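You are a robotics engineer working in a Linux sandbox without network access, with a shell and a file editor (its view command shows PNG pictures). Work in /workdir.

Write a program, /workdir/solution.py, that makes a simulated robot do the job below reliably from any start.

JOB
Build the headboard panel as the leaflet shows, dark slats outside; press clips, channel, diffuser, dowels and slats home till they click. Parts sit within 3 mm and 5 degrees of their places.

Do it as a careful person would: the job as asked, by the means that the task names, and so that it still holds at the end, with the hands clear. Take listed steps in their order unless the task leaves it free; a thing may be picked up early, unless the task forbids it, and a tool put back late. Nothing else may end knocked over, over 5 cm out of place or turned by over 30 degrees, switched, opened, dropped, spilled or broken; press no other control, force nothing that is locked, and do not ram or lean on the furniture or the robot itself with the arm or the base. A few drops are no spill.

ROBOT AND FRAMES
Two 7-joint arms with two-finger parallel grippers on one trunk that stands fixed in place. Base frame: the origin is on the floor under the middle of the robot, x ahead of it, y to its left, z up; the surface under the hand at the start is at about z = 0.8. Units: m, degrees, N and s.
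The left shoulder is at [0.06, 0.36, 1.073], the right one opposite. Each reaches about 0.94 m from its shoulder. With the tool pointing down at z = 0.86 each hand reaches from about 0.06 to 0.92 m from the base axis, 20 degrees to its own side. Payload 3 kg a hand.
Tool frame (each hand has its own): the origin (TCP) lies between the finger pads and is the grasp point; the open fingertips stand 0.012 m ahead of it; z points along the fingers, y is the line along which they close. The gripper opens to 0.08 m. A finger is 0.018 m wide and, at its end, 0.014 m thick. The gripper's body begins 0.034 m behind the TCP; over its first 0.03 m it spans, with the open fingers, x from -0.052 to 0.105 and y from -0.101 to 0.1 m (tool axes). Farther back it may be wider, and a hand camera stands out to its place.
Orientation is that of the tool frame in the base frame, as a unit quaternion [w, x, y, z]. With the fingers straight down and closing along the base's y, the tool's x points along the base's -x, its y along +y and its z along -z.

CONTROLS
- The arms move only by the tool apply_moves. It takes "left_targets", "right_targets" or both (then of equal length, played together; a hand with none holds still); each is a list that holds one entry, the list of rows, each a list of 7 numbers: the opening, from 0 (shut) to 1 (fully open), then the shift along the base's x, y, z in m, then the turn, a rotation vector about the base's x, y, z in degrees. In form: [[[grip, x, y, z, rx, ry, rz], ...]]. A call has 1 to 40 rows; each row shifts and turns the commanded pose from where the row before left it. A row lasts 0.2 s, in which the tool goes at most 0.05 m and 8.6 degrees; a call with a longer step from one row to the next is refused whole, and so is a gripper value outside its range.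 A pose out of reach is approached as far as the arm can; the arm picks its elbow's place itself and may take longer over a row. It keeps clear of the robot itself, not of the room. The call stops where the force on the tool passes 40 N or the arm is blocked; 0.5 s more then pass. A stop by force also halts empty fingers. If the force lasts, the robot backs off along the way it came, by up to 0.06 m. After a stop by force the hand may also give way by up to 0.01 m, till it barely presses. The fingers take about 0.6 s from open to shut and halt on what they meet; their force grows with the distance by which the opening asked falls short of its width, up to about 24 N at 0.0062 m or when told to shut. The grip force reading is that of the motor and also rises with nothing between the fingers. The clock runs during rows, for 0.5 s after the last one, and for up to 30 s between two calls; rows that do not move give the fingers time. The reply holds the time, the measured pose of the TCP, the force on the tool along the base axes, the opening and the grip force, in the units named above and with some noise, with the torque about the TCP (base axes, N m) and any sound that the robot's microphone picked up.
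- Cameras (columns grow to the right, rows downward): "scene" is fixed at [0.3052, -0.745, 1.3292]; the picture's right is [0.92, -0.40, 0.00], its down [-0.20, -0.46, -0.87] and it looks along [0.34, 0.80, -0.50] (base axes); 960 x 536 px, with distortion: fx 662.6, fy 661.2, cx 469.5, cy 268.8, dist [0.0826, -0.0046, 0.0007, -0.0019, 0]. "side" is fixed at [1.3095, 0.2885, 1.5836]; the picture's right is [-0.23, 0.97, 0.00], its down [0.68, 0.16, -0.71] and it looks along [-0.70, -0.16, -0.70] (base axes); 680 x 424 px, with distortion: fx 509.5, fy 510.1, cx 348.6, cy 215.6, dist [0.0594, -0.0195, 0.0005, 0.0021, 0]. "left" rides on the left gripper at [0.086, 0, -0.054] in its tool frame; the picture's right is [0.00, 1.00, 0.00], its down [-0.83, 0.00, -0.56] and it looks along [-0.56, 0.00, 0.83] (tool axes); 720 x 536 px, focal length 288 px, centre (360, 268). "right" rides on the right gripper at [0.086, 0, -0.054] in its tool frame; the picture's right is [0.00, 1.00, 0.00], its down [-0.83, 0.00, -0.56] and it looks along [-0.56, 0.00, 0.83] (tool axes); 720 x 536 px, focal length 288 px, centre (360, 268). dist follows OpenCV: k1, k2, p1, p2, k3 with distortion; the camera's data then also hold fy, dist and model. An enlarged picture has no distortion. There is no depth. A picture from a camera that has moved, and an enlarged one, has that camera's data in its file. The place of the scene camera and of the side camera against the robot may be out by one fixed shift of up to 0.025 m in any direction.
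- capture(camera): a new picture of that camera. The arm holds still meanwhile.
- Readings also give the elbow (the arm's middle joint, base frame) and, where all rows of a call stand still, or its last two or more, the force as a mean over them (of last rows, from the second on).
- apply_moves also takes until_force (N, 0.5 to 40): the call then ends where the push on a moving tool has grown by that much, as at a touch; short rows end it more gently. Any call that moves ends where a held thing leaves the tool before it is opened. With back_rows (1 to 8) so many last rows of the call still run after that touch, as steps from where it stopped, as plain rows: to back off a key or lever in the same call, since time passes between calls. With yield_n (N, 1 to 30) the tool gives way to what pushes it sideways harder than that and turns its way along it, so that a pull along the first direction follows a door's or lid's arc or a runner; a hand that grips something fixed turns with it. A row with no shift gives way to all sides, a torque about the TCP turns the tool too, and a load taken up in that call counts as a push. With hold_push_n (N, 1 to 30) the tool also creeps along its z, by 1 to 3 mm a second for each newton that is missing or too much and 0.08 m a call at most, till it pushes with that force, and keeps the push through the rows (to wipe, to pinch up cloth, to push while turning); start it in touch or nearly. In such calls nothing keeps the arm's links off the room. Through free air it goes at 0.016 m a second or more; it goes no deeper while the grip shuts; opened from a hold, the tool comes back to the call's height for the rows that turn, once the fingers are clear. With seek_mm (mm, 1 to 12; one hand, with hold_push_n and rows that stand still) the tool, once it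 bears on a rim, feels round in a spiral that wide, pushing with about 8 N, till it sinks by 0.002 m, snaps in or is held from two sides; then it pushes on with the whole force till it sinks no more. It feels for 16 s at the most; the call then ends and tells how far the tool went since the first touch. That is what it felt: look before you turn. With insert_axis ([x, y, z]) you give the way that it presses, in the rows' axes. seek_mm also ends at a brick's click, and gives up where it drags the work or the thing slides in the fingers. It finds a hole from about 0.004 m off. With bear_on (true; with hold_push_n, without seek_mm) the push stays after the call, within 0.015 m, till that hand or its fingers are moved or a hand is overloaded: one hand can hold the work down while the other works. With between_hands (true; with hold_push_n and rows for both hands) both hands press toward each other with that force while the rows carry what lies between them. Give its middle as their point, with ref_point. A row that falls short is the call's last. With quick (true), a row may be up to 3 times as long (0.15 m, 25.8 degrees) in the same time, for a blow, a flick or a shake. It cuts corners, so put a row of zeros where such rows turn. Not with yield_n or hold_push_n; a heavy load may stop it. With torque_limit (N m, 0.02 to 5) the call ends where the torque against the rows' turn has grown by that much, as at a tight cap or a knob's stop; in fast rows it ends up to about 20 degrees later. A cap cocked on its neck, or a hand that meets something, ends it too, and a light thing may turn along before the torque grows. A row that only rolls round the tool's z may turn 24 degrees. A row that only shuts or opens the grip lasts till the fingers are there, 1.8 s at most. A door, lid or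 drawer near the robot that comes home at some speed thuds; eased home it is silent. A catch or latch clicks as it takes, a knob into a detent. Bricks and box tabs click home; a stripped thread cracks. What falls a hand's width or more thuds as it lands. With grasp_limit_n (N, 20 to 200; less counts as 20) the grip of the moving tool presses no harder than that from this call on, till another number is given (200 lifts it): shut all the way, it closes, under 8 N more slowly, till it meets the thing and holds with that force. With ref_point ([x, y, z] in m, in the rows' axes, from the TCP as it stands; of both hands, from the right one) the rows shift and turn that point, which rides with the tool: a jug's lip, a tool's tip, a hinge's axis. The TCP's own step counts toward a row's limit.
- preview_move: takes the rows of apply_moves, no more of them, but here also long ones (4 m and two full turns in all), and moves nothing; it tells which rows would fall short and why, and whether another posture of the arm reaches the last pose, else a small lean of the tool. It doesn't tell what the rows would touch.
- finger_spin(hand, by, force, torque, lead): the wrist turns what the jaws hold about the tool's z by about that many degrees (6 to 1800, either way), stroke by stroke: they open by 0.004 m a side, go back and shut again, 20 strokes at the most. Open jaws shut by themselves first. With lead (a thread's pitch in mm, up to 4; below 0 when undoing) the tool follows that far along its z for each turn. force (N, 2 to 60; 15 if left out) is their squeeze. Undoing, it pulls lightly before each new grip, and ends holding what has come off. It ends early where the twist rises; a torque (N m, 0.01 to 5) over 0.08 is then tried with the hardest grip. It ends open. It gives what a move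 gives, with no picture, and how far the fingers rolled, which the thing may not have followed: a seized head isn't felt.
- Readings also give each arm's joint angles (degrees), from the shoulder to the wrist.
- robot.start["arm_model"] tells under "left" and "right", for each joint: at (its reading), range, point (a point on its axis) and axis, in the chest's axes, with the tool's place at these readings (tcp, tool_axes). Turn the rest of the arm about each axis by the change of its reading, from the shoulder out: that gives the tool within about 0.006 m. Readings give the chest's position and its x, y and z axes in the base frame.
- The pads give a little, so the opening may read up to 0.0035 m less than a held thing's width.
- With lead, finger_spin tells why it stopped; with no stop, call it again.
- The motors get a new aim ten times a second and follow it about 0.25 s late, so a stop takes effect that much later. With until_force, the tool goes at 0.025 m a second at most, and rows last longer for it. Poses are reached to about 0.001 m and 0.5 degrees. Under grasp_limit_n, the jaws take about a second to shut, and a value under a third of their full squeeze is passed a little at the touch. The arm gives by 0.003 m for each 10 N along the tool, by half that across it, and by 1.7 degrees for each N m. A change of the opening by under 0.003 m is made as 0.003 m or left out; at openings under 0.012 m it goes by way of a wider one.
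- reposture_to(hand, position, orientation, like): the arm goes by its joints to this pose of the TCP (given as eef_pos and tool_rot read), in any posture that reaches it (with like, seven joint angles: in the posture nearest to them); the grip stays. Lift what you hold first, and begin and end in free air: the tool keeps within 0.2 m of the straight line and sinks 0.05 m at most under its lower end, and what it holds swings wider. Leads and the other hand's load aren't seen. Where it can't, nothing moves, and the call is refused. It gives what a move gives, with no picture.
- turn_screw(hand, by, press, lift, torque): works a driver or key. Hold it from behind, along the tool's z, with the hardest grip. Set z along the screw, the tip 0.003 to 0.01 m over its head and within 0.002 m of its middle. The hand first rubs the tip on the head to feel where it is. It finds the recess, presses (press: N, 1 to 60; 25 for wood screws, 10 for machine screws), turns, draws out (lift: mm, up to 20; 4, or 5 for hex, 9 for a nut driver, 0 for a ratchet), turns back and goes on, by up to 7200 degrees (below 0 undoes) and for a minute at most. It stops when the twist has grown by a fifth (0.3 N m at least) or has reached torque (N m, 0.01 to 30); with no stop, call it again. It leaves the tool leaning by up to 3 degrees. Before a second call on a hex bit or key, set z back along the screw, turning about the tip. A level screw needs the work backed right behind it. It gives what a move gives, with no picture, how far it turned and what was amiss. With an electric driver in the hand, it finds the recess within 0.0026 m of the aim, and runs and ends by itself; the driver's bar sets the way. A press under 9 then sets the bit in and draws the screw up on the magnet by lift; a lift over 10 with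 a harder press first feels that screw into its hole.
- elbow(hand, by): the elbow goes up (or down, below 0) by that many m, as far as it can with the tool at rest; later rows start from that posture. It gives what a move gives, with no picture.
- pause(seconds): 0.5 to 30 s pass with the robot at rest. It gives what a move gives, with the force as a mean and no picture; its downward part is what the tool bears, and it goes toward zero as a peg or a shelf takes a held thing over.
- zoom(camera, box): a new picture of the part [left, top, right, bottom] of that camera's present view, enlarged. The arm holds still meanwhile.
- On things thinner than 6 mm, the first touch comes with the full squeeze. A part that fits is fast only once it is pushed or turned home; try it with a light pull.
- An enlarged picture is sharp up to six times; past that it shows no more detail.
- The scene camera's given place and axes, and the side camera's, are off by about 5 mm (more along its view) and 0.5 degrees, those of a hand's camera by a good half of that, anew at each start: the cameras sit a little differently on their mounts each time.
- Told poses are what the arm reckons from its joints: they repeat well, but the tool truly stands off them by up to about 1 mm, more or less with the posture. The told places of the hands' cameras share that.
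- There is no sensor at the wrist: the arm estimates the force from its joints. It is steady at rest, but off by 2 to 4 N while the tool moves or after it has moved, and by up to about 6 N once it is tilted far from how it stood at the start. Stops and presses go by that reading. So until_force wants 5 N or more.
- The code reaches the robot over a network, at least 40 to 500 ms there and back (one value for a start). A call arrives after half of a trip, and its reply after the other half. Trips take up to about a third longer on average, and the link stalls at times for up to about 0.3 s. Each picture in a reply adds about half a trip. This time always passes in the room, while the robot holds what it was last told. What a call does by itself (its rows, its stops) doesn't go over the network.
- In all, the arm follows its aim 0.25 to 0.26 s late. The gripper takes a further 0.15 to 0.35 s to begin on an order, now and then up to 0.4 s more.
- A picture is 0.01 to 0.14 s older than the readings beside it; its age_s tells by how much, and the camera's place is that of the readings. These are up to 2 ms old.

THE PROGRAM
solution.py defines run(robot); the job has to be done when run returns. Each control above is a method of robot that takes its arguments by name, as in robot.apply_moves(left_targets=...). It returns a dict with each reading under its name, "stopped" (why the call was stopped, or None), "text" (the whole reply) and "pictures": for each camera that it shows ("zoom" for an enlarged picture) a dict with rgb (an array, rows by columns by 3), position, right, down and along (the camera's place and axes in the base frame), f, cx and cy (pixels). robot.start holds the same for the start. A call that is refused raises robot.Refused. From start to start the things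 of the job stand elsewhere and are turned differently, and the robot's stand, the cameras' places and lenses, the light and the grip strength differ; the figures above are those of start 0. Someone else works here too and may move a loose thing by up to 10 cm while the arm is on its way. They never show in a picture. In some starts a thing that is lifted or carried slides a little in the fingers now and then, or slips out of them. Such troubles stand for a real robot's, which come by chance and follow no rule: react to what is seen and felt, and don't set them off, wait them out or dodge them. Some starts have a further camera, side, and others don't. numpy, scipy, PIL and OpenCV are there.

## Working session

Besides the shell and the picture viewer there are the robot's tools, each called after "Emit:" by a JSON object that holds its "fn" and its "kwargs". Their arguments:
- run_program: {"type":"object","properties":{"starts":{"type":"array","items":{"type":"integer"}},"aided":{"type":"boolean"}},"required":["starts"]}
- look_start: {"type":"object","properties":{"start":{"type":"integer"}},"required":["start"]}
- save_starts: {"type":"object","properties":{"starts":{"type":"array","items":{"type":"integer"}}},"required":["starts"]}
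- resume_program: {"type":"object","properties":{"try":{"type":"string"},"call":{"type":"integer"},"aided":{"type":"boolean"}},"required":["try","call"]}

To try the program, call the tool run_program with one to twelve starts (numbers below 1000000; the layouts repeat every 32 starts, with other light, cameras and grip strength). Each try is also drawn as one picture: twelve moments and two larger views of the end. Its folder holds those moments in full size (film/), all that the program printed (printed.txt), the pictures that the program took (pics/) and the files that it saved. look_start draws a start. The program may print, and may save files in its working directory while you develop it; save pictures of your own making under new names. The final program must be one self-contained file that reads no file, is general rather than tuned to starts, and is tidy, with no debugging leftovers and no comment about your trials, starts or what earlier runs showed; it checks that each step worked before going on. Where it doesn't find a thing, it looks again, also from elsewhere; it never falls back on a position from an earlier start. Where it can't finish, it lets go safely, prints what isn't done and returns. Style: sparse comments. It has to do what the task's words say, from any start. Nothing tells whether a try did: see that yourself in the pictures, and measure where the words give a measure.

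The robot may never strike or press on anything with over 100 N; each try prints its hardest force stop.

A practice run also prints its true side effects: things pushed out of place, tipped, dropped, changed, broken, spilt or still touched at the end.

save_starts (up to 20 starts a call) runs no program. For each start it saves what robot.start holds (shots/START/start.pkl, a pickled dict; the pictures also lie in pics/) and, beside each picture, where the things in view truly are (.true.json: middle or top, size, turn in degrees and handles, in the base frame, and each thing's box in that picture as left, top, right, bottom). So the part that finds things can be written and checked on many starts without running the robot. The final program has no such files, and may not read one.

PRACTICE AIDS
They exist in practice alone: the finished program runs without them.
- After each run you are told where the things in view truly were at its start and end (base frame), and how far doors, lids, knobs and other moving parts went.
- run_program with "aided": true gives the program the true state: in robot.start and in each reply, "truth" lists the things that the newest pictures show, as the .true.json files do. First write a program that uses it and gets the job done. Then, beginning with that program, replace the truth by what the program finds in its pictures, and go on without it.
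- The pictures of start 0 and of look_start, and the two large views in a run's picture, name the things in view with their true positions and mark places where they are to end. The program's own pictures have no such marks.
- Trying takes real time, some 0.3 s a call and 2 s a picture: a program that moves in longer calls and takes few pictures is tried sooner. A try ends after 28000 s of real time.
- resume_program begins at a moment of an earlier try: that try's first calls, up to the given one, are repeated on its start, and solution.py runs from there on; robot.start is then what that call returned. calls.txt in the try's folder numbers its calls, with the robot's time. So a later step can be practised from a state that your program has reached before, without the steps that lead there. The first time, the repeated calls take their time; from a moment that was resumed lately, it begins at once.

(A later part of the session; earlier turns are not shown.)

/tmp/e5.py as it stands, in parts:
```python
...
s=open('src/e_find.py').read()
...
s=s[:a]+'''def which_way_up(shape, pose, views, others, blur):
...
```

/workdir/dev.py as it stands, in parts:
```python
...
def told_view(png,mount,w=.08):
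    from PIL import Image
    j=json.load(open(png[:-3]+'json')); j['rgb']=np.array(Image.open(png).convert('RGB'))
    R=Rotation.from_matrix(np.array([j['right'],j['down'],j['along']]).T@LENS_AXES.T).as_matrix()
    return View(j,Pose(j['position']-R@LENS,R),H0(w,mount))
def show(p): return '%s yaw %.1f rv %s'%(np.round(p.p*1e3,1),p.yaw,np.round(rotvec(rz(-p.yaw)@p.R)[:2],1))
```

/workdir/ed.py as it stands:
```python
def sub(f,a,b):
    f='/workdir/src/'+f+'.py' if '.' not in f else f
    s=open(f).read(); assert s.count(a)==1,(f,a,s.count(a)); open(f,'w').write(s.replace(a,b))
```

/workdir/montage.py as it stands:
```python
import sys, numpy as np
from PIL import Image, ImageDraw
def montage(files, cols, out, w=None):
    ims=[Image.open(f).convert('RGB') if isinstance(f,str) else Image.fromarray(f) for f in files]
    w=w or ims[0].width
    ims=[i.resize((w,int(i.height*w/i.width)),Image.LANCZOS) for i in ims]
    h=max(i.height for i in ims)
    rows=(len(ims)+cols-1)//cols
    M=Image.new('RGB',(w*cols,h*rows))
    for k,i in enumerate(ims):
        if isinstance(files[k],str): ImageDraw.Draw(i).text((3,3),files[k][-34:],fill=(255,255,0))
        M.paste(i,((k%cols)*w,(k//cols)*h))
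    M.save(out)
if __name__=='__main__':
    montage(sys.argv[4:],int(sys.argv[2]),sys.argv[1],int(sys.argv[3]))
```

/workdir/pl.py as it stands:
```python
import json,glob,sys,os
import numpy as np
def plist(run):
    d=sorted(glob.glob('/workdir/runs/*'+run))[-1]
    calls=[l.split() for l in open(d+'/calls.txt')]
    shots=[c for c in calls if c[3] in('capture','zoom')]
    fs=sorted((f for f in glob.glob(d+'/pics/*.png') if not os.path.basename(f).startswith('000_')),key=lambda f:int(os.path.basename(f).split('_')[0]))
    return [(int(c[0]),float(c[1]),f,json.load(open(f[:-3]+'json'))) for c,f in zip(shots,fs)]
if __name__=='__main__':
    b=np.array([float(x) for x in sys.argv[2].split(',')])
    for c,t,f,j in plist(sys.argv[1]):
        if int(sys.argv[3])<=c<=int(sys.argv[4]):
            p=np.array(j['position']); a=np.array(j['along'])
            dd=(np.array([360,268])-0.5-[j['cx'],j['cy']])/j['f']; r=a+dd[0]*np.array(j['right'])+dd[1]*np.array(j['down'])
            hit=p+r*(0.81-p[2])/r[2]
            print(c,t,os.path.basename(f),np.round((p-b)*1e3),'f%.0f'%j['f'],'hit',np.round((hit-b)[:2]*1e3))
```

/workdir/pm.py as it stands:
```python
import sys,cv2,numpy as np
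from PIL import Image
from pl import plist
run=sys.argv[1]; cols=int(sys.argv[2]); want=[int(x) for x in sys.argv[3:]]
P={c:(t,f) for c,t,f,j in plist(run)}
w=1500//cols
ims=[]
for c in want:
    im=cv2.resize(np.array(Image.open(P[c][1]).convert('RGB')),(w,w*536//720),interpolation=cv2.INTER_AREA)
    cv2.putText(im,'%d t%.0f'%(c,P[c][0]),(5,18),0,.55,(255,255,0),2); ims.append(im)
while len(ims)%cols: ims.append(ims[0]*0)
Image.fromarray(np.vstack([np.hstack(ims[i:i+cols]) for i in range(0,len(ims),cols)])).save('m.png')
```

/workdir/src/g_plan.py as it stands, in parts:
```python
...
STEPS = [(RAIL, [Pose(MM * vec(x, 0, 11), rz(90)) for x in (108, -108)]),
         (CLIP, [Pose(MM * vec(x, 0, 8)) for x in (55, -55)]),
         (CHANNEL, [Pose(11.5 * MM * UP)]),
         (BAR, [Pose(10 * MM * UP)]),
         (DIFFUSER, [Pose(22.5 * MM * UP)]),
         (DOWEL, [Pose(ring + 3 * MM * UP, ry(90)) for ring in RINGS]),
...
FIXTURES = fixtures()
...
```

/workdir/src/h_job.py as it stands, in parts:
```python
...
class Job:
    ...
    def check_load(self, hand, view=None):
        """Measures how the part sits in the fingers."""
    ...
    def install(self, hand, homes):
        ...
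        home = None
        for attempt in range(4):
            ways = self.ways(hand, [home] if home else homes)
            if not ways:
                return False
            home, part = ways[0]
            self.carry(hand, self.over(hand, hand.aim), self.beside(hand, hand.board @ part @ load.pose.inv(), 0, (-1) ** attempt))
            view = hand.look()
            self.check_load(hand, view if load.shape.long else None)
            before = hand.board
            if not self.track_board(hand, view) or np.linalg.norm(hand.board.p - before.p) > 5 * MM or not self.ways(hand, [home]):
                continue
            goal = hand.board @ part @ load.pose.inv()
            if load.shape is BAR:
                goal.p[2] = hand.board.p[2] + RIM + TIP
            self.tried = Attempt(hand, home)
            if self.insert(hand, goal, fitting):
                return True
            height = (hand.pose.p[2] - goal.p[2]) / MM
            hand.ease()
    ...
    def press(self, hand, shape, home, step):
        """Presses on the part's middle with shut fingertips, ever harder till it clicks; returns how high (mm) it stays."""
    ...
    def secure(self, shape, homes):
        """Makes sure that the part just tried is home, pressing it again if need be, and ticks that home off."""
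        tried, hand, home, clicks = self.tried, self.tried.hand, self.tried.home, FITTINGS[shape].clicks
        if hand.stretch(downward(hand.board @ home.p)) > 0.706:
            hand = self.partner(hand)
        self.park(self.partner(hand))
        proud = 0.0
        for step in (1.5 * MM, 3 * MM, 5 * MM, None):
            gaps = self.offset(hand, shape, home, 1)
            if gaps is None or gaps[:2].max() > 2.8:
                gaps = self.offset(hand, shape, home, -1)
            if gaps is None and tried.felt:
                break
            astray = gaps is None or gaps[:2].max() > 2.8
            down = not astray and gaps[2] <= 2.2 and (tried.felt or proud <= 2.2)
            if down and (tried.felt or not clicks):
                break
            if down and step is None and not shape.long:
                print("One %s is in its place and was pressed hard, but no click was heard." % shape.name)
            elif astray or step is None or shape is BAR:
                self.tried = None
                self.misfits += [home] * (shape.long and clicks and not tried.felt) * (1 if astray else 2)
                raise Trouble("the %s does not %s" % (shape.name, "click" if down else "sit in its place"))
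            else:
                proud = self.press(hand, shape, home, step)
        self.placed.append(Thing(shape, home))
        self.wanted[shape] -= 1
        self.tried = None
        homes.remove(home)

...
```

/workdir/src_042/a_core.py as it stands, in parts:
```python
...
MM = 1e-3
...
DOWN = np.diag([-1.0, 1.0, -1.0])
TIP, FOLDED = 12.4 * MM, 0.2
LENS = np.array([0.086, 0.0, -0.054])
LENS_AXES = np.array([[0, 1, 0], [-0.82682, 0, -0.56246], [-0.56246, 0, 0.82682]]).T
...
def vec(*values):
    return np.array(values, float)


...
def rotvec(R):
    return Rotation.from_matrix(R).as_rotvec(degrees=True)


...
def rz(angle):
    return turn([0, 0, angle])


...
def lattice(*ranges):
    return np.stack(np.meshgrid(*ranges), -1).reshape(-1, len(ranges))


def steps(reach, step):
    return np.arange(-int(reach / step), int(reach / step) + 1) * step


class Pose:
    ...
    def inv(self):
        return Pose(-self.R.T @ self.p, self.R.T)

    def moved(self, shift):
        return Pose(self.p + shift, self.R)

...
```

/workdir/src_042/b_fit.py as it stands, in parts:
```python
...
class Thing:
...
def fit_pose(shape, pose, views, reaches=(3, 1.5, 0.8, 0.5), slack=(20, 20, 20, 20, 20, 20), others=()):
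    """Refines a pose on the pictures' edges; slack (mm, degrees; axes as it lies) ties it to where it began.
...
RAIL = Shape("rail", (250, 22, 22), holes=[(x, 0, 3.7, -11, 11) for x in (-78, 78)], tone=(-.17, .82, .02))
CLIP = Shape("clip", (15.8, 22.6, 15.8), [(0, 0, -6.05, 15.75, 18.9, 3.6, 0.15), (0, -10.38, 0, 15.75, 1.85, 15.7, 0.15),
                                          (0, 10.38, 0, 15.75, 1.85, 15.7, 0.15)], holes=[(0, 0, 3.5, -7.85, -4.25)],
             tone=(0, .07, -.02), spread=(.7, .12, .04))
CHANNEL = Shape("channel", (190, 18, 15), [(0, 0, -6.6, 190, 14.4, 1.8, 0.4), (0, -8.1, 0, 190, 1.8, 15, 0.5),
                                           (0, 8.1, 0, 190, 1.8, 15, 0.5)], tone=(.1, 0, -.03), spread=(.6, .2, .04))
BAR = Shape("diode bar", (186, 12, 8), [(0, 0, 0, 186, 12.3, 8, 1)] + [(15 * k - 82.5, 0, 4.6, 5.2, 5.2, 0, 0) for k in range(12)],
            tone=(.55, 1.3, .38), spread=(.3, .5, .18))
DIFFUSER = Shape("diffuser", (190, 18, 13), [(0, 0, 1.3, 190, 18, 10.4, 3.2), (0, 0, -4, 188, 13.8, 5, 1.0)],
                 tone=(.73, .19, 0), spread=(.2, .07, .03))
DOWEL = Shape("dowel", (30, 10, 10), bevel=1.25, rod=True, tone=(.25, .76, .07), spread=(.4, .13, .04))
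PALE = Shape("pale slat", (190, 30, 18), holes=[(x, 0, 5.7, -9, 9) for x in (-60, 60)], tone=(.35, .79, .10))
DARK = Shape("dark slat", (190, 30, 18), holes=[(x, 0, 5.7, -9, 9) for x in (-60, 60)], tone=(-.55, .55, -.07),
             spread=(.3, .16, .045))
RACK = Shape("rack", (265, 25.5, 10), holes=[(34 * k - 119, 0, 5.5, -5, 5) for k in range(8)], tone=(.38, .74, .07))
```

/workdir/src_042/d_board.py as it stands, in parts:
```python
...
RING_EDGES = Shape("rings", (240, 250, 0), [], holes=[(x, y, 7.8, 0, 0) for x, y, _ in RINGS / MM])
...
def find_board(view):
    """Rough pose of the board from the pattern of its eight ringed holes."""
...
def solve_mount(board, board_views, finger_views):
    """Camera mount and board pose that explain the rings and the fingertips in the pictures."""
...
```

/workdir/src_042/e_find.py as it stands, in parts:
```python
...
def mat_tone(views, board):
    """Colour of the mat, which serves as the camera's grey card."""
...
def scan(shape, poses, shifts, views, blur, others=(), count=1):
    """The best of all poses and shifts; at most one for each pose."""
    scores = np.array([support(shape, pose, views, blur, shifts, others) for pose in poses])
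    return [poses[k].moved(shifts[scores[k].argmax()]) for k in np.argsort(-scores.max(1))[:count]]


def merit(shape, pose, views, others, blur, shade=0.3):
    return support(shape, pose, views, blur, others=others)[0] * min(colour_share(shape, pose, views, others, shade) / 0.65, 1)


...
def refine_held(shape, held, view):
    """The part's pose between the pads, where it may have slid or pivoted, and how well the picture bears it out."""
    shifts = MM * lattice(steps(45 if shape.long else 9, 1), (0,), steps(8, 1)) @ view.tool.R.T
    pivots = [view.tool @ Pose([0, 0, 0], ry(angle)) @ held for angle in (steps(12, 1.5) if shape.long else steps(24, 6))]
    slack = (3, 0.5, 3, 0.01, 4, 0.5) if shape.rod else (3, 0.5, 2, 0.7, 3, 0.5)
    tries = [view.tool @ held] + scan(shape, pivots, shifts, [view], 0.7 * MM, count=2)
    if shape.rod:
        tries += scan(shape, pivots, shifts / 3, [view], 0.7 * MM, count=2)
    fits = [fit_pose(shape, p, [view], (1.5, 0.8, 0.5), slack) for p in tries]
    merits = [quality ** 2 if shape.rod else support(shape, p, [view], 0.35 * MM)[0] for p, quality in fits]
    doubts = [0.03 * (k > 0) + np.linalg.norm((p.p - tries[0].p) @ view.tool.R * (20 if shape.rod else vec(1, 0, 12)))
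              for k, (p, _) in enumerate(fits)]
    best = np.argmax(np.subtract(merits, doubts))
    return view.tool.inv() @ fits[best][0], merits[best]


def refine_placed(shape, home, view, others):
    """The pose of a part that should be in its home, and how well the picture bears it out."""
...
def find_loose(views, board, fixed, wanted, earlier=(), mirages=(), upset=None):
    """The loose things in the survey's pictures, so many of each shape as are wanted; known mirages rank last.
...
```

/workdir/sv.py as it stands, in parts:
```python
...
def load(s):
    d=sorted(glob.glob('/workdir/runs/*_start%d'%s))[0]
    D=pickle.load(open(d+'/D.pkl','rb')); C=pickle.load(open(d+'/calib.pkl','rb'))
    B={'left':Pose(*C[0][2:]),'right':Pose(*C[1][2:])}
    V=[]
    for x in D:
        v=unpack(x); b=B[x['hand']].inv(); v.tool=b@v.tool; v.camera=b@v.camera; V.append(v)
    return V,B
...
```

```bash
cd /workdir && cat > off.py <<'E'
# offline replay of a final-build run: calibration from its pictures
from dev import *
from pl import plist
class Off:
    def __init__(s,run,name='right'):
        s.P={c:f for c,t,f,j in plist(run)}; cs=sorted(s.P)
        m0=Pose(LENS,LENS_AXES); s.cal={}
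        k=0
        for nm in ('right','left'):
            while True:
                b=find_board(told_view(s.P[cs[k]],m0)); k+=1
                if b is not None: break
            views=[told_view(s.P[c],m0) for c in cs[k:k+6]]
            tips=[told_view(s.P[c],m0,w) for c,w in zip(cs[k+6:k+8],(.03,.07))]; k+=8
            mount,board,spread=solve_mount(b,views,tips); s.cal[nm]=(mount,board)
        s.tone={}
        for nm in ('right','left'):
            s.tone[nm]=mat_tone([told_view(s.P[c],s.cal[nm][0]) for c in cs[k:k+6]],s.cal[nm][1]); k+=6
    def view(s,c,w=.048,nm='right'):
        v=told_view(s.P[c],s.cal[nm][0],w); v.neutral=s.tone[nm]; return v
    def board(s,v,others,nm='right'):
        g=s.cal[nm][1]
        b=scan(RING_EDGES,[g],MM*lattice(steps(3,.75),steps(3,.75),(0,)),[v],.4*MM,others)[0]
        b,q=fit_pose(RING_EDGES,b,[v],(.9,.6),(2,2,.7,.1,.1,.5),others)
        return Pose(b.p,rz(b.yaw))
def built(b,n):
    pl=[Thing(sh,h) for sh,hs in STEPS[:n] for h in hs]
    return [Thing(t.shape,b@t.pose) for t in FIXTURES+pl]
def gaps_of(shape,home,b,pose):
    found=b.inv()@pose
    return np.array([found@e-home@e for e in (vec(shape.size[0]/2,0,0)*s for s in (-1,1))]).ravel()/MM
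E
cat > t286.py <<'E'
from off import *
o=Off('043_start286')
home=STEPS[4][1][0]
for c,nm in ((318,'right'),(324,'right'),(330,'right'),(336,'right'),(486,'left'),(496,'left')):
    v=o.view(c,nm=nm); b=o.board(v,built(o.cal[nm][1],5)[len(FIXTURES):],nm)
    pose,w=refine_placed(DIFFUSER,b@home,v,built(b,4))
    print(c,show(b),gaps_of(DIFFUSER,home,b,pose),'%.2f'%w,'home merit %.2f'%merit(DIFFUSER,b@home,[v],built(b,4),.4*MM,1.2), rotvec((b@home).R.T@pose.R))
o=Off('043_start278')
home=STEPS[3][1][0]
for c in (272,274):
    v=o.view(c); b=o.board(v,built(o.cal['right'][1],4)[len(FIXTURES):])
    pose,w=refine_placed(BAR,b@home,v,built(b,3))
    print(c,show(b),gaps_of(BAR,home,b,pose),'%.2f'%w)
E
python3 t286.py; python3 pm.py 043_start278 2 247 249 256 244;  grep -h "placed diffuser\|placed diode" runs/04[2]*/log.txt runs/03[12]*/log.txt | cut -c1-140 | head -60
```

```text
318 [639.5  50.7 826.2] yaw -0.1 rv [0. 0.] [ 0.06 -1.41  3.96  0.02 -0.18  0.14] 0.89 home merit 0.88 [0.05 1.15 0.37]
324 [639.6  50.7 826.3] yaw 0.0 rv [0. 0.] [ 0.02 -1.32  3.98 -0.03 -0.17 -0.16] 0.88 home merit 0.87 [0.03 1.25 0.35]
330 [639.8  50.8 826.4] yaw 0.0 rv [0. 0.] [-0.27 -0.02  1.02 -0.28 -0.46  0.11] 0.88 home merit 0.87 [-0.03  0.28 -0.13]
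336 [639.7  50.8 826.3] yaw 0.0 rv [0. 0.] [-0.23  0.06  0.98 -0.23 -0.29  0.06] 0.89 home merit 0.89 [-0.02  0.28 -0.11]
486 [640.   48.3 827.1] yaw -0.1 rv [0. 0.] [-0.29  0.04 -0.83 -0.3   0.04  0.54] 0.89 home merit 0.86 [ 0.05 -0.42  0.  ]
496 [640.3  48.3 826.9] yaw -0.1 rv [0. 0.] [-0.37  0.1  -0.66 -0.37 -0.16  0.18] 0.88 home merit 0.83 [ 0.01 -0.25 -0.08]
272 [641.5 -50.  827.5] yaw 0.1 rv [0. 0.] [ 0.86  0.37  7.44  0.85 -0.12  8.18] 0.53
274 [641.8 -50.2 827.3] yaw 0.1 rv [0. 0.] [1.97 1.22 4.06 1.96 0.53 2.7 ] 0.39
 282 placed diode bar gaps [-0.5  0.7  0.7 -0.5 -0.1 -0.4] worth 0.83 felt True
 312 placed diffuser gaps [-0.3  0.4 -0.9 -0.3 -0.9  0.4] worth 0.89 felt True
 253 placed diode bar gaps [ 1.2  0.  -0.2  1.2 -0.7 -0.1] worth 0.84 felt True
 282 placed diffuser gaps [-0.3  0.1 -0.7 -0.3 -0.3  0.7] worth 0.90 felt True
 290 placed diode bar gaps [ 0.1  0.7 -0.   0.1 -0.  -0.3] worth 0.83 felt True
 320 placed diffuser gaps [ 0.1  0.3 -1.   0.1 -0.7 -0.1] worth 0.89 felt True
 265 placed diode bar gaps [-0.3  0.8  0.2 -0.3  0.5  0.2] worth 0.83 felt True
 293 placed diffuser gaps [-0.1  0.6 -0.6 -0.1 -0.8 -0. ] worth 0.89 felt True
 244 placed diode bar gaps [ 0.5  0.7 -0.   0.5  0.3  0.1] worth 0.82 felt True
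 274 placed diffuser gaps [-0.3  0.5 -0.9 -0.3 -0.6  0.4] worth 0.89 felt True
 297 placed diode bar gaps [-0.2  0.7  0.2 -0.2 -0.9 -0.1] worth 0.81 felt True
 330 placed diffuser gaps [ 0.1  0.   0.   0.1 -0.7  0.2] worth 0.90 felt True
 330 placed diode bar gaps [ 1.  -0.2 -0.5  1.   0.2 -0.3] worth 0.84 felt True
 359 placed diffuser gaps [ 0.   0.  -1.   0.  -0.6 -0. ] worth 0.90 felt True
 449 placed diode bar gaps [-0.1  0.3  0.6 -0.1  0.3  0.1] worth 0.84 felt True
 478 placed diffuser gaps [ 0.   0.3 -1.   0.  -0.6 -0. ] worth 0.87 felt True
 241 placed diode bar gaps [0.  0.1 0.1 0.  0.9 0.3] worth 0.81 felt True
 269 placed diffuser gaps [-0.2 -0.8  1.7 -0.2 -0.3  0.1] worth 0.85 felt True
 291 placed diode bar gaps [0.1 0.2 0.1 0.1 0.  0.2] worth 0.85 felt True
 317 placed diffuser gaps [ 0.5 -0.1  0.1  0.5 -0.4  0.1] worth 0.88 felt True
 265 placed diode bar gaps [ 0.   0.  -0.5  0.   0.1  0.3] worth 0.84 felt True
 293 placed diffuser gaps [-0.4 -0.5 -0.6 -0.4 -0.2  0.8] worth 0.89 felt True
 242 placed diode bar gaps [ 0.3 -0.7 -0.2  0.3  0.3  0.1] worth 0.85 felt True
 271 placed diffuser gaps [-0.3  0.2 -1.6 -0.3 -0.3  0.2] worth 0.89 felt True
 237 placed diode bar gaps [ 0.2 -0.7 -0.   0.2  0.4 -0. ] worth 0.82 felt True
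 263 placed diffuser gaps [-0.4 -0.1 -0.2 -0.4 -0.2  0.2] worth 0.82 felt True
 241 placed diode bar gaps [-0.9 -0.   0.1 -0.9 -0.   0.1] worth 0.85 felt True
 273 placed diffuser gaps [-0.4  0.7 -1.  -0.4 -0.5  0.5] worth 0.87 felt True
 242 placed diode bar gaps [ 0.7  0.1 -0.   0.7 -0.1 -0.3] worth 0.86 felt True
 272 placed diffuser gaps [-0.1 -0.3  0.5 -0.1 -0.4  0.1] worth 0.87 felt True
 250 placed diode bar gaps [-1.   0.5  0.5 -1.   0.9 -0.2] worth 0.82 felt True
 278 placed diffuser gaps [-0.4  0.3 -0.7 -0.4 -0.1  0.6] worth 0.87 felt True
 323 placed diode bar gaps [ 0.4 -0.   0.4  0.4  0.1 -0.3] worth 0.80 felt True
 399 placed diffuser gaps [ 1.1  0.6 -1.5  1.1 -0.8  2.9] worth 0.83 felt False
 410 placed diffuser gaps [1.4 0.2 2.  1.4 0.3 0.5] worth 0.81 felt False
 418 placed diffuser gaps [ 1.7 -0.8  6.1  1.7 -0.2  5.4] worth 0.79 felt False
 426 placed diffuser gaps [ 1.3 -1.3  3.8  1.3 -1.   0.4] worth 0.77 felt False
 526 placed diffuser gaps [ 1.3 -0.9 -0.2  1.3 -1.3  0.1] worth 0.79 felt False
 534 placed diffuser gaps [ 1.6 -0.9 -0.2  1.6 -1.3 -0. ] worth 0.79 felt False
 543 placed diffuser gaps [ 1.9 -1.1 -0.1  1.9 -1.2 -0.2] worth 0.81 felt False
 551 placed diffuser gaps [ 0.4 -0.9 -0.4  0.4 -1.5  1.2] worth 0.77 felt False
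 623 placed diffuser gaps [ 0.7  0.   1.8  0.7 -0.1  1.8] worth 0.72 felt False
 634 placed diffuser gaps [ 0.9 -1.2  2.5  0.9  0.3  0.2] worth 0.72 felt False
 642 placed diffuser gaps [ 0.8 -0.5  0.2  0.8  1.1  2.4] worth 0.78 felt False
 649 placed diffuser gaps [ 0.4 -1.3  3.7  0.4 -1.2  0.8] worth 0.77 felt False
 721 placed diffuser gaps [ 0.3 -1.3  3.7  0.2 -1.1  1. ] worth 0.78 felt False
 731 placed diffuser gaps [ 0.1 -1.2  3.6  0.1 -1.2  0.6] worth 0.77 felt False
 740 placed diffuser gaps [ 0.4 -1.3  3.6  0.4 -0.9  0.9] worth 0.78 felt False
 748 placed diffuser gaps [ 0.3 -1.2  4.1  0.2 -1.   0.9] worth 0.77 felt False
 824 placed diffuser gaps [ 0.4 -0.9 -0.5  0.4 -1.5 -0.4] worth 0.81 felt False
 835 placed diffuser gaps [ 0.6 -0.8 -0.4  0.6 -1.4  0.3] worth 0.82 felt False
 844 placed diffuser gaps [ 0.8 -0.9 -0.7  0.8 -1.3 -0.3] worth 0.81 felt False
 851 placed diffuser gaps [ 0.6 -0.9 -0.3  0.6 -1.4 -0.1] worth 0.78 felt False
 369 placed diode bar gaps [ 0.5  0.5 -0.1  0.5  0.9 -0.3] worth 0.82 felt True
 399 placed diffuser gaps [ 0.6 -0.2  1.   0.6  0.5  1.1] worth 0.87 felt False
 408 placed diffuser gaps [-0.3 -0.4  0.4 -0.3 -0.3  0.5] worth 0.88 felt True
 438 placed diode bar gaps [-0.5 -0.   0.1 -0.5  0.5  0.3] worth 0.81 felt True
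 465 placed diffuser gaps [-0.2 -0.6  1.1 -0.2 -0.2  0.3] worth 0.88 felt True
 249 placed diode bar gaps [-0.1  0.  -0.1 -0.1 -0.4  0.2] worth 0.84 felt True
 321 placed diffuser gaps [ 0.9  1.2 -1.3  0.8 -1.1  3.1] worth 0.83 felt False
```

View /workdir/m.png

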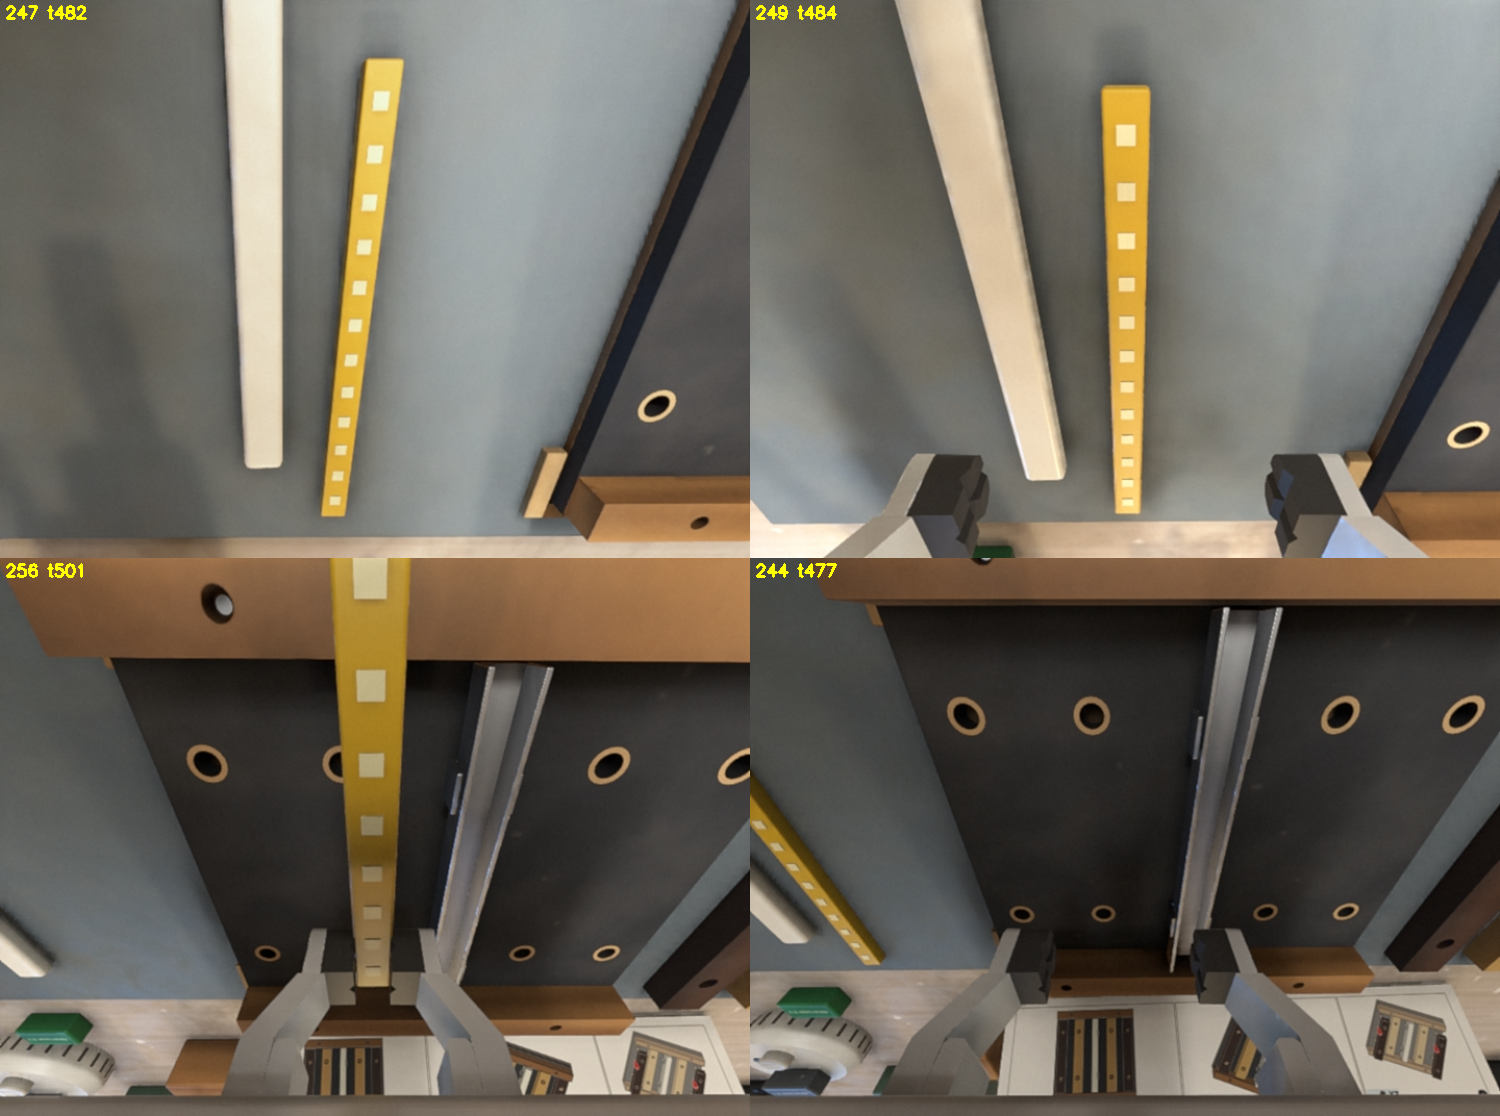

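```bash
cd /workdir && cp -r src src_043 && grep -h " held " runs/04[2]*/log.txt runs/031*/log.txt | grep -v "dowel\|clip" | awk '{n=$4; if($4=="diode"||$4=="pale"||$4=="dark") n=$4; print n,$NF}' | sort | awk '{a[$1]=a[$1]" "$2} END{for(k in a) print k,a[k]}'; grep -h -B0 "   top" runs/0[34]*/log.txt | cut -c1-110 | head -50; sed -n 249,262p src/g_plan.py
cat > t278.py <<'E'
from off import *
import time
o=Off('043_start278')
v=o.view(256,w=.0115)
for x in (0,-70,70):
    held=Pose([(-15+x)*MM,0,TIP+4*MM-5*MM],DOWN.T)
    t=time.time(); p,w=refine_held(BAR,held,v); print(x,p.p/MM,rotvec(p.R@held.R.T),'%.2f'%w,'%.1fs'%(time.time()-t))
E
python3 t278.py; grep -h " held " runs/042_start24/log.txt | grep -v "dowel\|clip"
```

```text
channel  0.87 0.87 0.88 0.88 0.89 0.89 0.90 0.90 0.90 0.91 0.91 0.92 0.92 0.92 0.94 0.94
left  one one one one one
diffuser  0.78 0.81 0.82 0.82 0.84 0.84 0.84 0.84 0.85 0.86 0.86 0.87 0.88 0.88 0.88 0.92
dark  0.79 0.81 0.82 0.83 0.83 0.83 0.84 0.84 0.84 0.84 0.85 0.86 0.86 0.86 0.86 0.86 0.87 0.87 0.87 0.87 0.87 0.87 0.87 0.88 0.88 0.89 0.90
diode  0.87 0.87 0.87 0.87 0.87 0.88 0.88 0.88 0.89 0.89 0.90 0.90 0.91 0.91 0.91 0.92
right  one one
rail  0.79 0.81 0.81 0.83 0.84 0.85 0.85 0.85 0.85 0.86 0.86 0.86 0.86 0.86 0.86 0.86 0.86 0.87 0.87 0.88 0.88 0.88 0.88 0.88 0.88 0.88 0.88 0.88 0.88 0.89 0.90 0.90
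pale  0.87 0.87 0.87 0.87 0.88 0.88 0.88 0.88 0.88 0.88 0.89 0.89 0.89 0.89 0.89 0.89 0.89 0.89 0.89 0.90 0.90 0.90 0.90 0.90 0.90 0.91
 729    top [ 0.6 -0.1  8. ] [ 0.  -0.4  8.5] 2 
 730    top [ 0.6 -0.1  7.8] [-2.5 -0.5 16.6] 2 
 731    top [ 0.6 -0.   7.6] [-3.6 -2.7 22.7] 2 
 732    top [0.5 0.4 7.6] [-5.5 -2.4 29.1] 2 
 733    top [0.5 0.5 7.5] [-6.7 -4.5 37.3] 2 
 734    top [1.6 0.4 7.9] [-4.3 -3.6 12.8] 2 stopped in row 3 (right hand): the force on the tool passed its l
--
 742    top [-0.3 -0.1  7.8] [-2.7 -1.  16.8] 2 
 743    top [-0.  -0.2  7.5] [-6.7 -3.2 30.9] 2 
 744    top [ 0.7 -1.   7.7] [-1.8 -0.9  5.3] 2 stopped in row 4 (right hand): the force on the tool passed it
--
 752    top [0.  1.2 7.6] [-3.7 -2.6 24.9] 2 
 753    top [0.7 1.3 8. ] [-4.6 -0.8  6.3] 2 stopped in row 4 (right hand): the force on the tool passed its l
--
 322    top [ 0.9 -0.2  3.6] [0.3 1.1 6.1] 4 
 323    top [ 1.  -0.3  3.5] [-0.4  1.  11.8] 4 
 324    top [ 0.7 -0.2  1.1] [-0.8 -0.4 15.9] 4 
 325    top [ 0.3  0.1 -0.2] [-1.6 -0.1 20.6] 5 
--
 380    top [-0.6 -0.5  3.7] [-0.9 -1.8  6.2] 5 
 381    top [-0.2 -0.4  3.6] [-3.3 -2.5 14.1] 5 
 382    top [-0.4 -0.2  1.5] [-1.5 -2.4 17.7] 5 
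 383    top [-0.4 -0.6 -0.4] [-2.6 -1.7 22.4] 6 
--
 492    top [-0.2  0.1  3.9] [-2.4 -1.4  5.2] 7 
 493    top [0.3 0.4 3.6] [-2.8 -2.6 13.7] 7 
 494    top [-0.2  0.2  0. ] [-1.6 -2.3 16.2] 8 
--
 550    top [-0.1  0.   2.1] [ 0.1 -3.8  8.2] 8 
 551    top [0.2 0.2 2. ] [-1.5 -4.5 17.4] 8 
 552    top [-0.3  0.  -0.3] [-3.4 -3.3 20.5] 9 
--
 670    top [-0.1  0.1  3.5] [-0.6 -0.8  6.1] 10 
 671    top [-0.1  0.4  3.3] [ 0.2 -1.9 13.8] 10 
 672    top [-0.1  0.4 -0.1] [ 0.  -3.3 17.9] 11 
--
 743    top [0.1 0.1 1.7] [-2.1 -2.6  6.6] 11 
 744    top [0.3 0.5 1.3] [-1.4 -2.7 13.3] 11 
 745    top [-0.3  0.4 -0.4] [-0.4 -2.  16.8] 12 
--
 179    top [0.8 0.4 0.9] [-2.5 -1.3 10.6] 0 
 180    top [0.9 0.3 0.4] [-2.7 -3.4 18.6] 0 
 181    top [ 0.3 -0.2 -0.8] [-5.2 -5.6 24.7] 1 
--
 369    top [-0.2 -0.3  1.4] [2.2 0.6 8.9] 4 
 370    top [ 0.1 -0.3  1.1] [ 0.9  0.4 16.7] 4 
 371    top [ 0.3  0.2 -0.5] [-1.2 -1.2 22.5] 5 
--
 461    top [-1.   0.   2.3] [-0.6 -0.5  6.8] 6 
 462    top [-1.1  0.1  2. ] [-1.1 -0.9 14.3] 6 
def ways_home(hand, shape, held, homes, obstacles):
    """The homes that the hand can bring the held part to, each with the part's and the tool's pose there."""
    turns = [rx(a) for a in range(0, 360, 45)] if shape.rod else [rz(0), rz(180)]
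    ways = []
    for home, R in product(homes, turns):
        part = home @ Pose([0, 0, 0], R)
        tool = hand.board @ part @ held.inv()
        if hand.reaches(tool, 0.706) and -20 < tilt_of(tool) < 30:
            if shape is BAR or room(tool @ fingers(shape.size[1] + 5 * MM), obstacles).min() > 0.5 * MM:
                facing = abs(wrap(hand.yaw_for(tool) + (90 * hand.side if shape is RAIL else 0)))
                ways.append((facing / 90 + 100 * max(hand.stretch(tool) - 0.69, 0), home, part))
    return [way[1:] for way in sorted(ways, key=lambda way: way[0])]


0 [12.73 -0.1  10.76] [-0.06 -0.15 -0.13] 0.73 0.6s
-70 [-49.68   0.53  11.07] [ 0.15 -1.59 -0.65] 0.60 0.4s
70 [72.79 -0.23 10.63] [ 0.03  0.12 -0.12] 0.91 0.4s
  87 held right rail [-0.4  0.   8.2] -> [-0.3 -0.   8.5] turn [ 0.   0.1 -0. ] worth 0.86
 111 held right rail [0.1 0.  8.4] -> [-0.2 -0.   8.9] turn [-0.   0.  -0.1] worth 0.90
 236 held right channel [-15.6  -0.    8.8] -> [-15.4   0.1   9.1] turn [-0.  -0.4 -0.3] worth 0.92
 269 held right diode bar [-14.6  -0.   11.5] -> [-14.6   0.   11.2] turn [-0.1  0.2 -0. ] worth 0.91
 295 held right diffuser [-15.1   0.   10.7] -> [-14.9   0.   10.7] turn [ 0.   0.1 -0.2] worth 0.88
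 854 held left pale slat [-0.1 -0.  10.5] -> [-0.6  0.  10.4] turn [-0.1 -0.   0.2] worth 0.88
 882 held left pale slat [-0.   0.  12.3] -> [-0.3 -0.  13. ] turn [ 0.4  0.  -0.3] worth 0.89
 912 held left dark slat [-0.3 -0.  11.9] -> [-0.3  0.  12.6] turn [ 0.   0.1 -0.3] worth 0.88
 941 held left dark slat [ 0.   0.  11.2] -> [-0.5 -0.  11.7] turn [-0.1  0.  -0.2] worth 0.90
```

```bash
cd /workdir && python3 - <<'E'
from ed import sub
sub('e_find', """    if shape.rod:
        tries += scan(shape, pivots, shifts / 3, [view], 0.7 * MM, count=2)
""", """    if shape.rod:
        tries += scan(shape, pivots, shifts / 3, [view], 0.7 * MM, count=2)
    for x in (-0.07, 0.07) if shape.long else ():
        tries += scan(shape, [pivot.moved(x * pivot.R[:, 0]) for pivot in pivots], shifts, [view], 0.7 * MM)
""")
sub('e_find', """    doubts = [0.03 * (k > 0) + np.linalg.norm((p.p - tries[0].p) @ view.tool.R * (20 if shape.rod else vec(1, 0, 12)))
              for k, (p, _) in enumerate(fits)]
""", """    moves = np.minimum([abs((p.p - tries[0].p) @ view.tool.R) for p, _ in fits], 0.03)
    doubts = 0.03 * (np.arange(len(fits)) > 0) + np.linalg.norm(moves * (20 if shape.rod else vec(1, 0, 12)), axis=1)
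""")
sub('h_job', """            self.check_load(hand, view if load.shape.long else None)
""", """            self.check_load(hand, view if load.shape.long else None)
            if abs(load.pose.p[0]) > (0.075 if load.shape is RAIL else 0.045):
                return False
""")
sub('h_job', """            if gaps is None and tried.felt:
                break
""", """            if gaps is None and tried.felt and shape is not BAR:
                break
""")
sub('h_job', """            elif astray or step is None or shape is BAR:
""", """            elif astray and not (clicks and tried.felt) or step is None or shape is BAR:
""")
sub('h_job', """                proud = self.press(hand, shape, home, step)
""", """                proud = self.press(hand, shape, home, step)
                if clicks and tried.felt and abs(proud) <= 2.2:
                    break
""")
E
sed -n '/^def find_loose/,$p' src/e_find.py
cat > t278.py <<'E'
from off import *
import time,re
o=Off('043_start278')
v=o.view(256,w=.0115)
held=Pose([-15*MM,0,TIP+4*MM-5*MM],DOWN.T)
t=time.time(); p,w=refine_held(BAR,held,v); print(p.p/MM,rotvec(p.R@held.R.T),'%.2f'%w,'%.1fs'%(time.time()-t))
views=[o.view(c,.08,'right') for c in range(322,333,2)]+[o.view(c,.08,'left') for c in range(336,347,2)]
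b=o.cal['right'][1]
t=time.time()
L=find_loose(views,b,built(b,3),{RACK:1,RAIL:0,CLIP:0,CHANNEL:0,BAR:1,DIFFUSER:1,DOWEL:8,PALE:2,DARK:2},(),(),BAR)
for x in L:
    if x.shape in (BAR,DIFFUSER): print(x.shape.name,show(b.inv()@x.pose),'%.2f'%x.worth)
print(time.time()-t)
E
python3 t278.py
cat > theld.py <<'E'
from off import *
import re,sys
S={s.name:s for s in (RAIL,CHANNEL,BAR,DIFFUSER,PALE,DARK)}
for run in sys.argv[1:]:
    o=Off(run); cs=sorted(o.P)
    for l in open(glob.glob('runs/'+run)[0]+'/log.txt'):
        m=re.match(r'\s*(\d+) held (\w+) ([a-z ]+) \[(.*?)\] -> \[(.*?)\] turn .* worth (.*)',l)
        if not m or m[3] not in S: continue
        sh=S[m[3]]; c=max(k for k in cs if k<=int(m[1]))
        a,b=(np.array(m[k].split(),float) for k in (4,5))
        v=o.view(c,sh.size[1]-.5*MM,m[2]); out=[]
        for d in (0,-90,-60,60,90):
            p,w=refine_held(sh,Pose((a+[d,0,0])*MM,DOWN.T),v); out.append('%.1f/%.2f'%(p.p[0]/MM,w))
        print(run,c,m[3],b[0],m[6],out)
E
(python3 theld.py 042_start24 > a1.txt & python3 theld.py 042_start30 > a2.txt & python3 theld.py 042_start27 > a3.txt; wait); cat a1.txt a2.txt a3.txt; nproc
```

```text
def find_loose(views, board, fixed, wanted, earlier=(), mirages=(), upset=None):
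    """The loose things in the survey's pictures, so many of each shape as are wanted; known mirages rank last.

    What is missing or may have been upset is also sought on its side, or on top of other things.
    """
    things = []
    for shape in (RACK, RAIL, PALE, DARK, BAR, DIFFUSER, DOWEL, CHANNEL, CLIP):
        found = []
        usual = [(base, min(base, MAT) if shape.rod else base, 0) for base in (MAT, TABLE, 0.0, 0.02)]
        odd = [(base, base, 90) for base in (MAT, 0.0, TABLE)] if shape.long else [(z, z, 0) for z in MM * vec(-8, 2, 20, 29)]
        for k, (base, floor, roll) in enumerate(usual + odd):
            if sum(worth > (0.72 if k < len(usual) or shape is upset else 0) for _, worth in found) >= wanted[shape]:
                break
            above = [t for t in fixed + things if t.top > board.p[2] + floor + 3 * MM
                     and t.shape.name not in ("mat", "board" if base >= 0 else "")]
            guesses = (clip_proposals(views, board, base, above) if shape is CLIP
                       else proposals(shape, views, board, base, above, roll))[:wanted[shape] + 4]
            if shape is DOWEL:
                guesses += upright_proposals(views, board, base, above)[:wanted[shape] + 2]
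            if shape is DOWEL and base == MAT:
                guesses += [t.pose @ Pose([x, 0, 10 * MM], ry(90)) for t in things if t.shape is RACK for x in RACK.holes[:, 0]]
            for guess in [t.pose for t in earlier if t.shape is shape and not k] + guesses:
                if sum(worth > 0.78 for _, worth in found) < wanted[shape]:
                    pose, worth = refine(shape, guess, views, fixed + things)
                    doubt = 0.15 * any(t.shape is shape and np.linalg.norm(t.pose.p - pose.p) < 0.012 for t in mirages)
                    doubt += 0.05 * (abs(pose.R[2, 0]) > 0.85) + 0.15 * is_jig(shape, pose, fixed)
                    found = distinct(shape, found + [(pose, max(worth - doubt, min(worth, 0.64 - doubt / 20)))], fixed + things)
        things += [Thing(shape, pose, worth) for pose, worth in found[:wanted[shape]]]
    return things


def distinct(shape, found, others):
    """The good finds, without those that share their room with a better one."""
    kept = []
    for pose, worth in sorted(found, key=lambda pair: -pair[1]):
        core = pose @ (np.linspace(-0.4, 0.4, 9)[:, None] * vec(shape.size[0], 0, 0))
        rivals = [t for t in others if t.shape is not RACK or abs(pose.R[2, 0]) < 0.9] + [Thing(shape, p) for p, _ in kept]
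        afloat = shape.rod and min(t.distance(core).min() for t in others) > 10 * MM
        if worth > 0.62 and not afloat and all(np.mean(t.distance(core) < 2 * MM) < 0.35 for t in rivals):
            kept.append((pose, worth))
    return kept


def fixtures():
    """The board with its pins and studs, the jig's corners, the mat and the table."""
    boxes = [("board", 0, 0, -9, 240, 250, 18), ("mat", -5, 0, -22.5, 290, 862, 9), ("table", 400, 0, -77, 1200, 2400, 100)]
    for x, y in lattice((-1, 1), (-1, 1)):
        boxes += [("jig", 111 * x, 131 * y, -15, 40, 10, 6), ("jig", 126 * x, 111 * y, -15, 10, 30, 6),
                  ("pin", 108 * x, 78 * y, 8, 6, 6, 16)]
    boxes += [("stud", x, 0, 2, 6, 6, 4) for x in (-55, 55)]
    return [Thing(Shape(name, box[3:]), Pose(MM * vec(*box[:3]))) for name, *box in boxes]


[72.8  -0.22 10.57] [ 0.01  0.18 -0.11] 0.91 1.3s
diode bar [-59.6  -0.2  23.1] yaw -0.6 rv [-0.1  5.4] 0.74
diffuser [  28.8 -180.4  -11.5] yaw 0.1 rv [-0.  0.] 0.89
21.28531551361084
042_start24 87 rail -0.3 0.86 ['-0.4/0.87', '-0.4/0.87', '-0.4/0.87', '-0.4/0.87', '156.0/0.75']
042_start24 111 rail -0.2 0.90 ['-0.3/0.90', '-148.8/0.70', '-0.3/0.90', '-0.2/0.90', '156.0/0.77']
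042_start24 236 channel -15.4 0.92 ['-15.5/0.92', '-15.5/0.92', '-44.3/0.85', '-15.4/0.77', '44.9/0.78']
042_start24 269 diode bar -14.6 0.91 ['-14.7/0.91', '-14.7/0.91', '-14.7/0.91', '45.0/0.86', '-14.7/0.91']
042_start24 295 diffuser -14.9 0.88 ['-15.0/0.88', '-15.0/0.88', '-14.2/0.88', '-15.0/0.88', '-18.0/0.78']
042_start24 854 pale slat -0.6 0.88 ['-0.7/0.88', '-0.7/0.88', '-0.7/0.88', '-0.7/0.88', '-0.7/0.88']
042_start24 882 pale slat -0.3 0.89 ['-0.4/0.89', '-0.4/0.89', '-0.4/0.89', '-0.4/0.89', '-0.4/0.89']
042_start24 912 dark slat -0.3 0.88 ['-0.5/0.88', '-0.5/0.88', '-0.5/0.88', '-0.5/0.88', '-0.5/0.88']
042_start24 941 dark slat -0.5 0.90 ['-0.7/0.90', '-0.7/0.90', '-0.7/0.90', '-0.7/0.90', '-0.7/0.90']
042_start30 108 rail -0.2 0.88 ['0.1/0.88', '0.1/0.88', '0.1/0.88', '0.1/0.88', '154.7/0.77']
042_start30 180 rail -45.1 0.90 ['-44.7/0.90', '-44.7/0.90', '-44.7/0.90', '-44.7/0.90', '-44.7/0.90']
042_start30 286 channel -15.3 0.87 ['-14.9/0.87', '-138.4/0.78', '-48.5/0.74', '44.6/0.69', '64.3/0.79']
042_start30 316 diode bar -15.1 0.89 ['-14.7/0.89', '-14.7/0.89', '-14.7/0.89', '-14.7/0.89', '-14.7/0.89']
042_start30 345 diffuser -14.7 0.84 ['-14.3/0.84', '-13.2/0.84', '-17.2/0.76', '-14.3/0.85', '34.4/0.73']
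042_start30 943 pale slat 0.3 0.89 ['-0.2/0.89', '-0.2/0.89', '-0.2/0.89', '-0.2/0.89', '-0.2/0.89']
042_start30 972 pale slat -15.3 0.87 ['-15.7/0.88', '-15.7/0.88', '-15.7/0.88', '-15.7/0.88', '-15.7/0.87']
042_start30 1002 dark slat -0.2 0.88 ['-0.7/0.89', '-0.7/0.88', '-0.7/0.88', '-0.7/0.88', '-0.7/0.88']
042_start30 1027 dark slat 0.1 0.86 ['-0.4/0.86', '-0.4/0.86', '-0.4/0.86', '-0.4/0.86', '-0.4/0.86']
042_start27 102 rail -0.0 0.86 ['-0.3/0.86', '-0.3/0.86', '-0.3/0.87', '-0.3/0.87', '-0.3/0.87']
042_start27 130 rail -0.3 0.88 ['-0.6/0.88', '-0.6/0.88', '-0.6/0.88', '-0.6/0.88', '-0.6/0.88']
042_start27 224 channel -14.0 0.87 ['-14.2/0.87', '-137.9/0.81', '-75.3/0.72', '-13.9/0.78', '57.1/0.79']
042_start27 253 diode bar -14.0 0.88 ['-14.3/0.89', '-14.3/0.89', '-14.3/0.89', '-14.3/0.89', '-14.3/0.89']
042_start27 278 diffuser -14.8 0.86 ['-15.1/0.86', '-15.1/0.86', '-14.4/0.87', '-15.1/0.86', '-15.1/0.86']
042_start27 852 pale slat 0.3 0.90 ['0.2/0.90', '0.1/0.90', '0.1/0.90', '0.1/0.90', '0.2/0.90']
042_start27 882 pale slat -0.0 0.90 ['-0.2/0.90', '-0.2/0.90', '-0.2/0.90', '-0.2/0.90', '-0.2/0.90']
042_start27 910 dark slat 0.7 0.87 ['0.5/0.87', '0.5/0.87', '0.5/0.87', '0.5/0.87', '0.5/0.87']
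042_start27 939 dark slat -0.3 0.89 ['-0.5/0.89', '-0.5/0.89', '-0.5/0.89', '-0.5/0.89', '-0.5/0.89']
2
```

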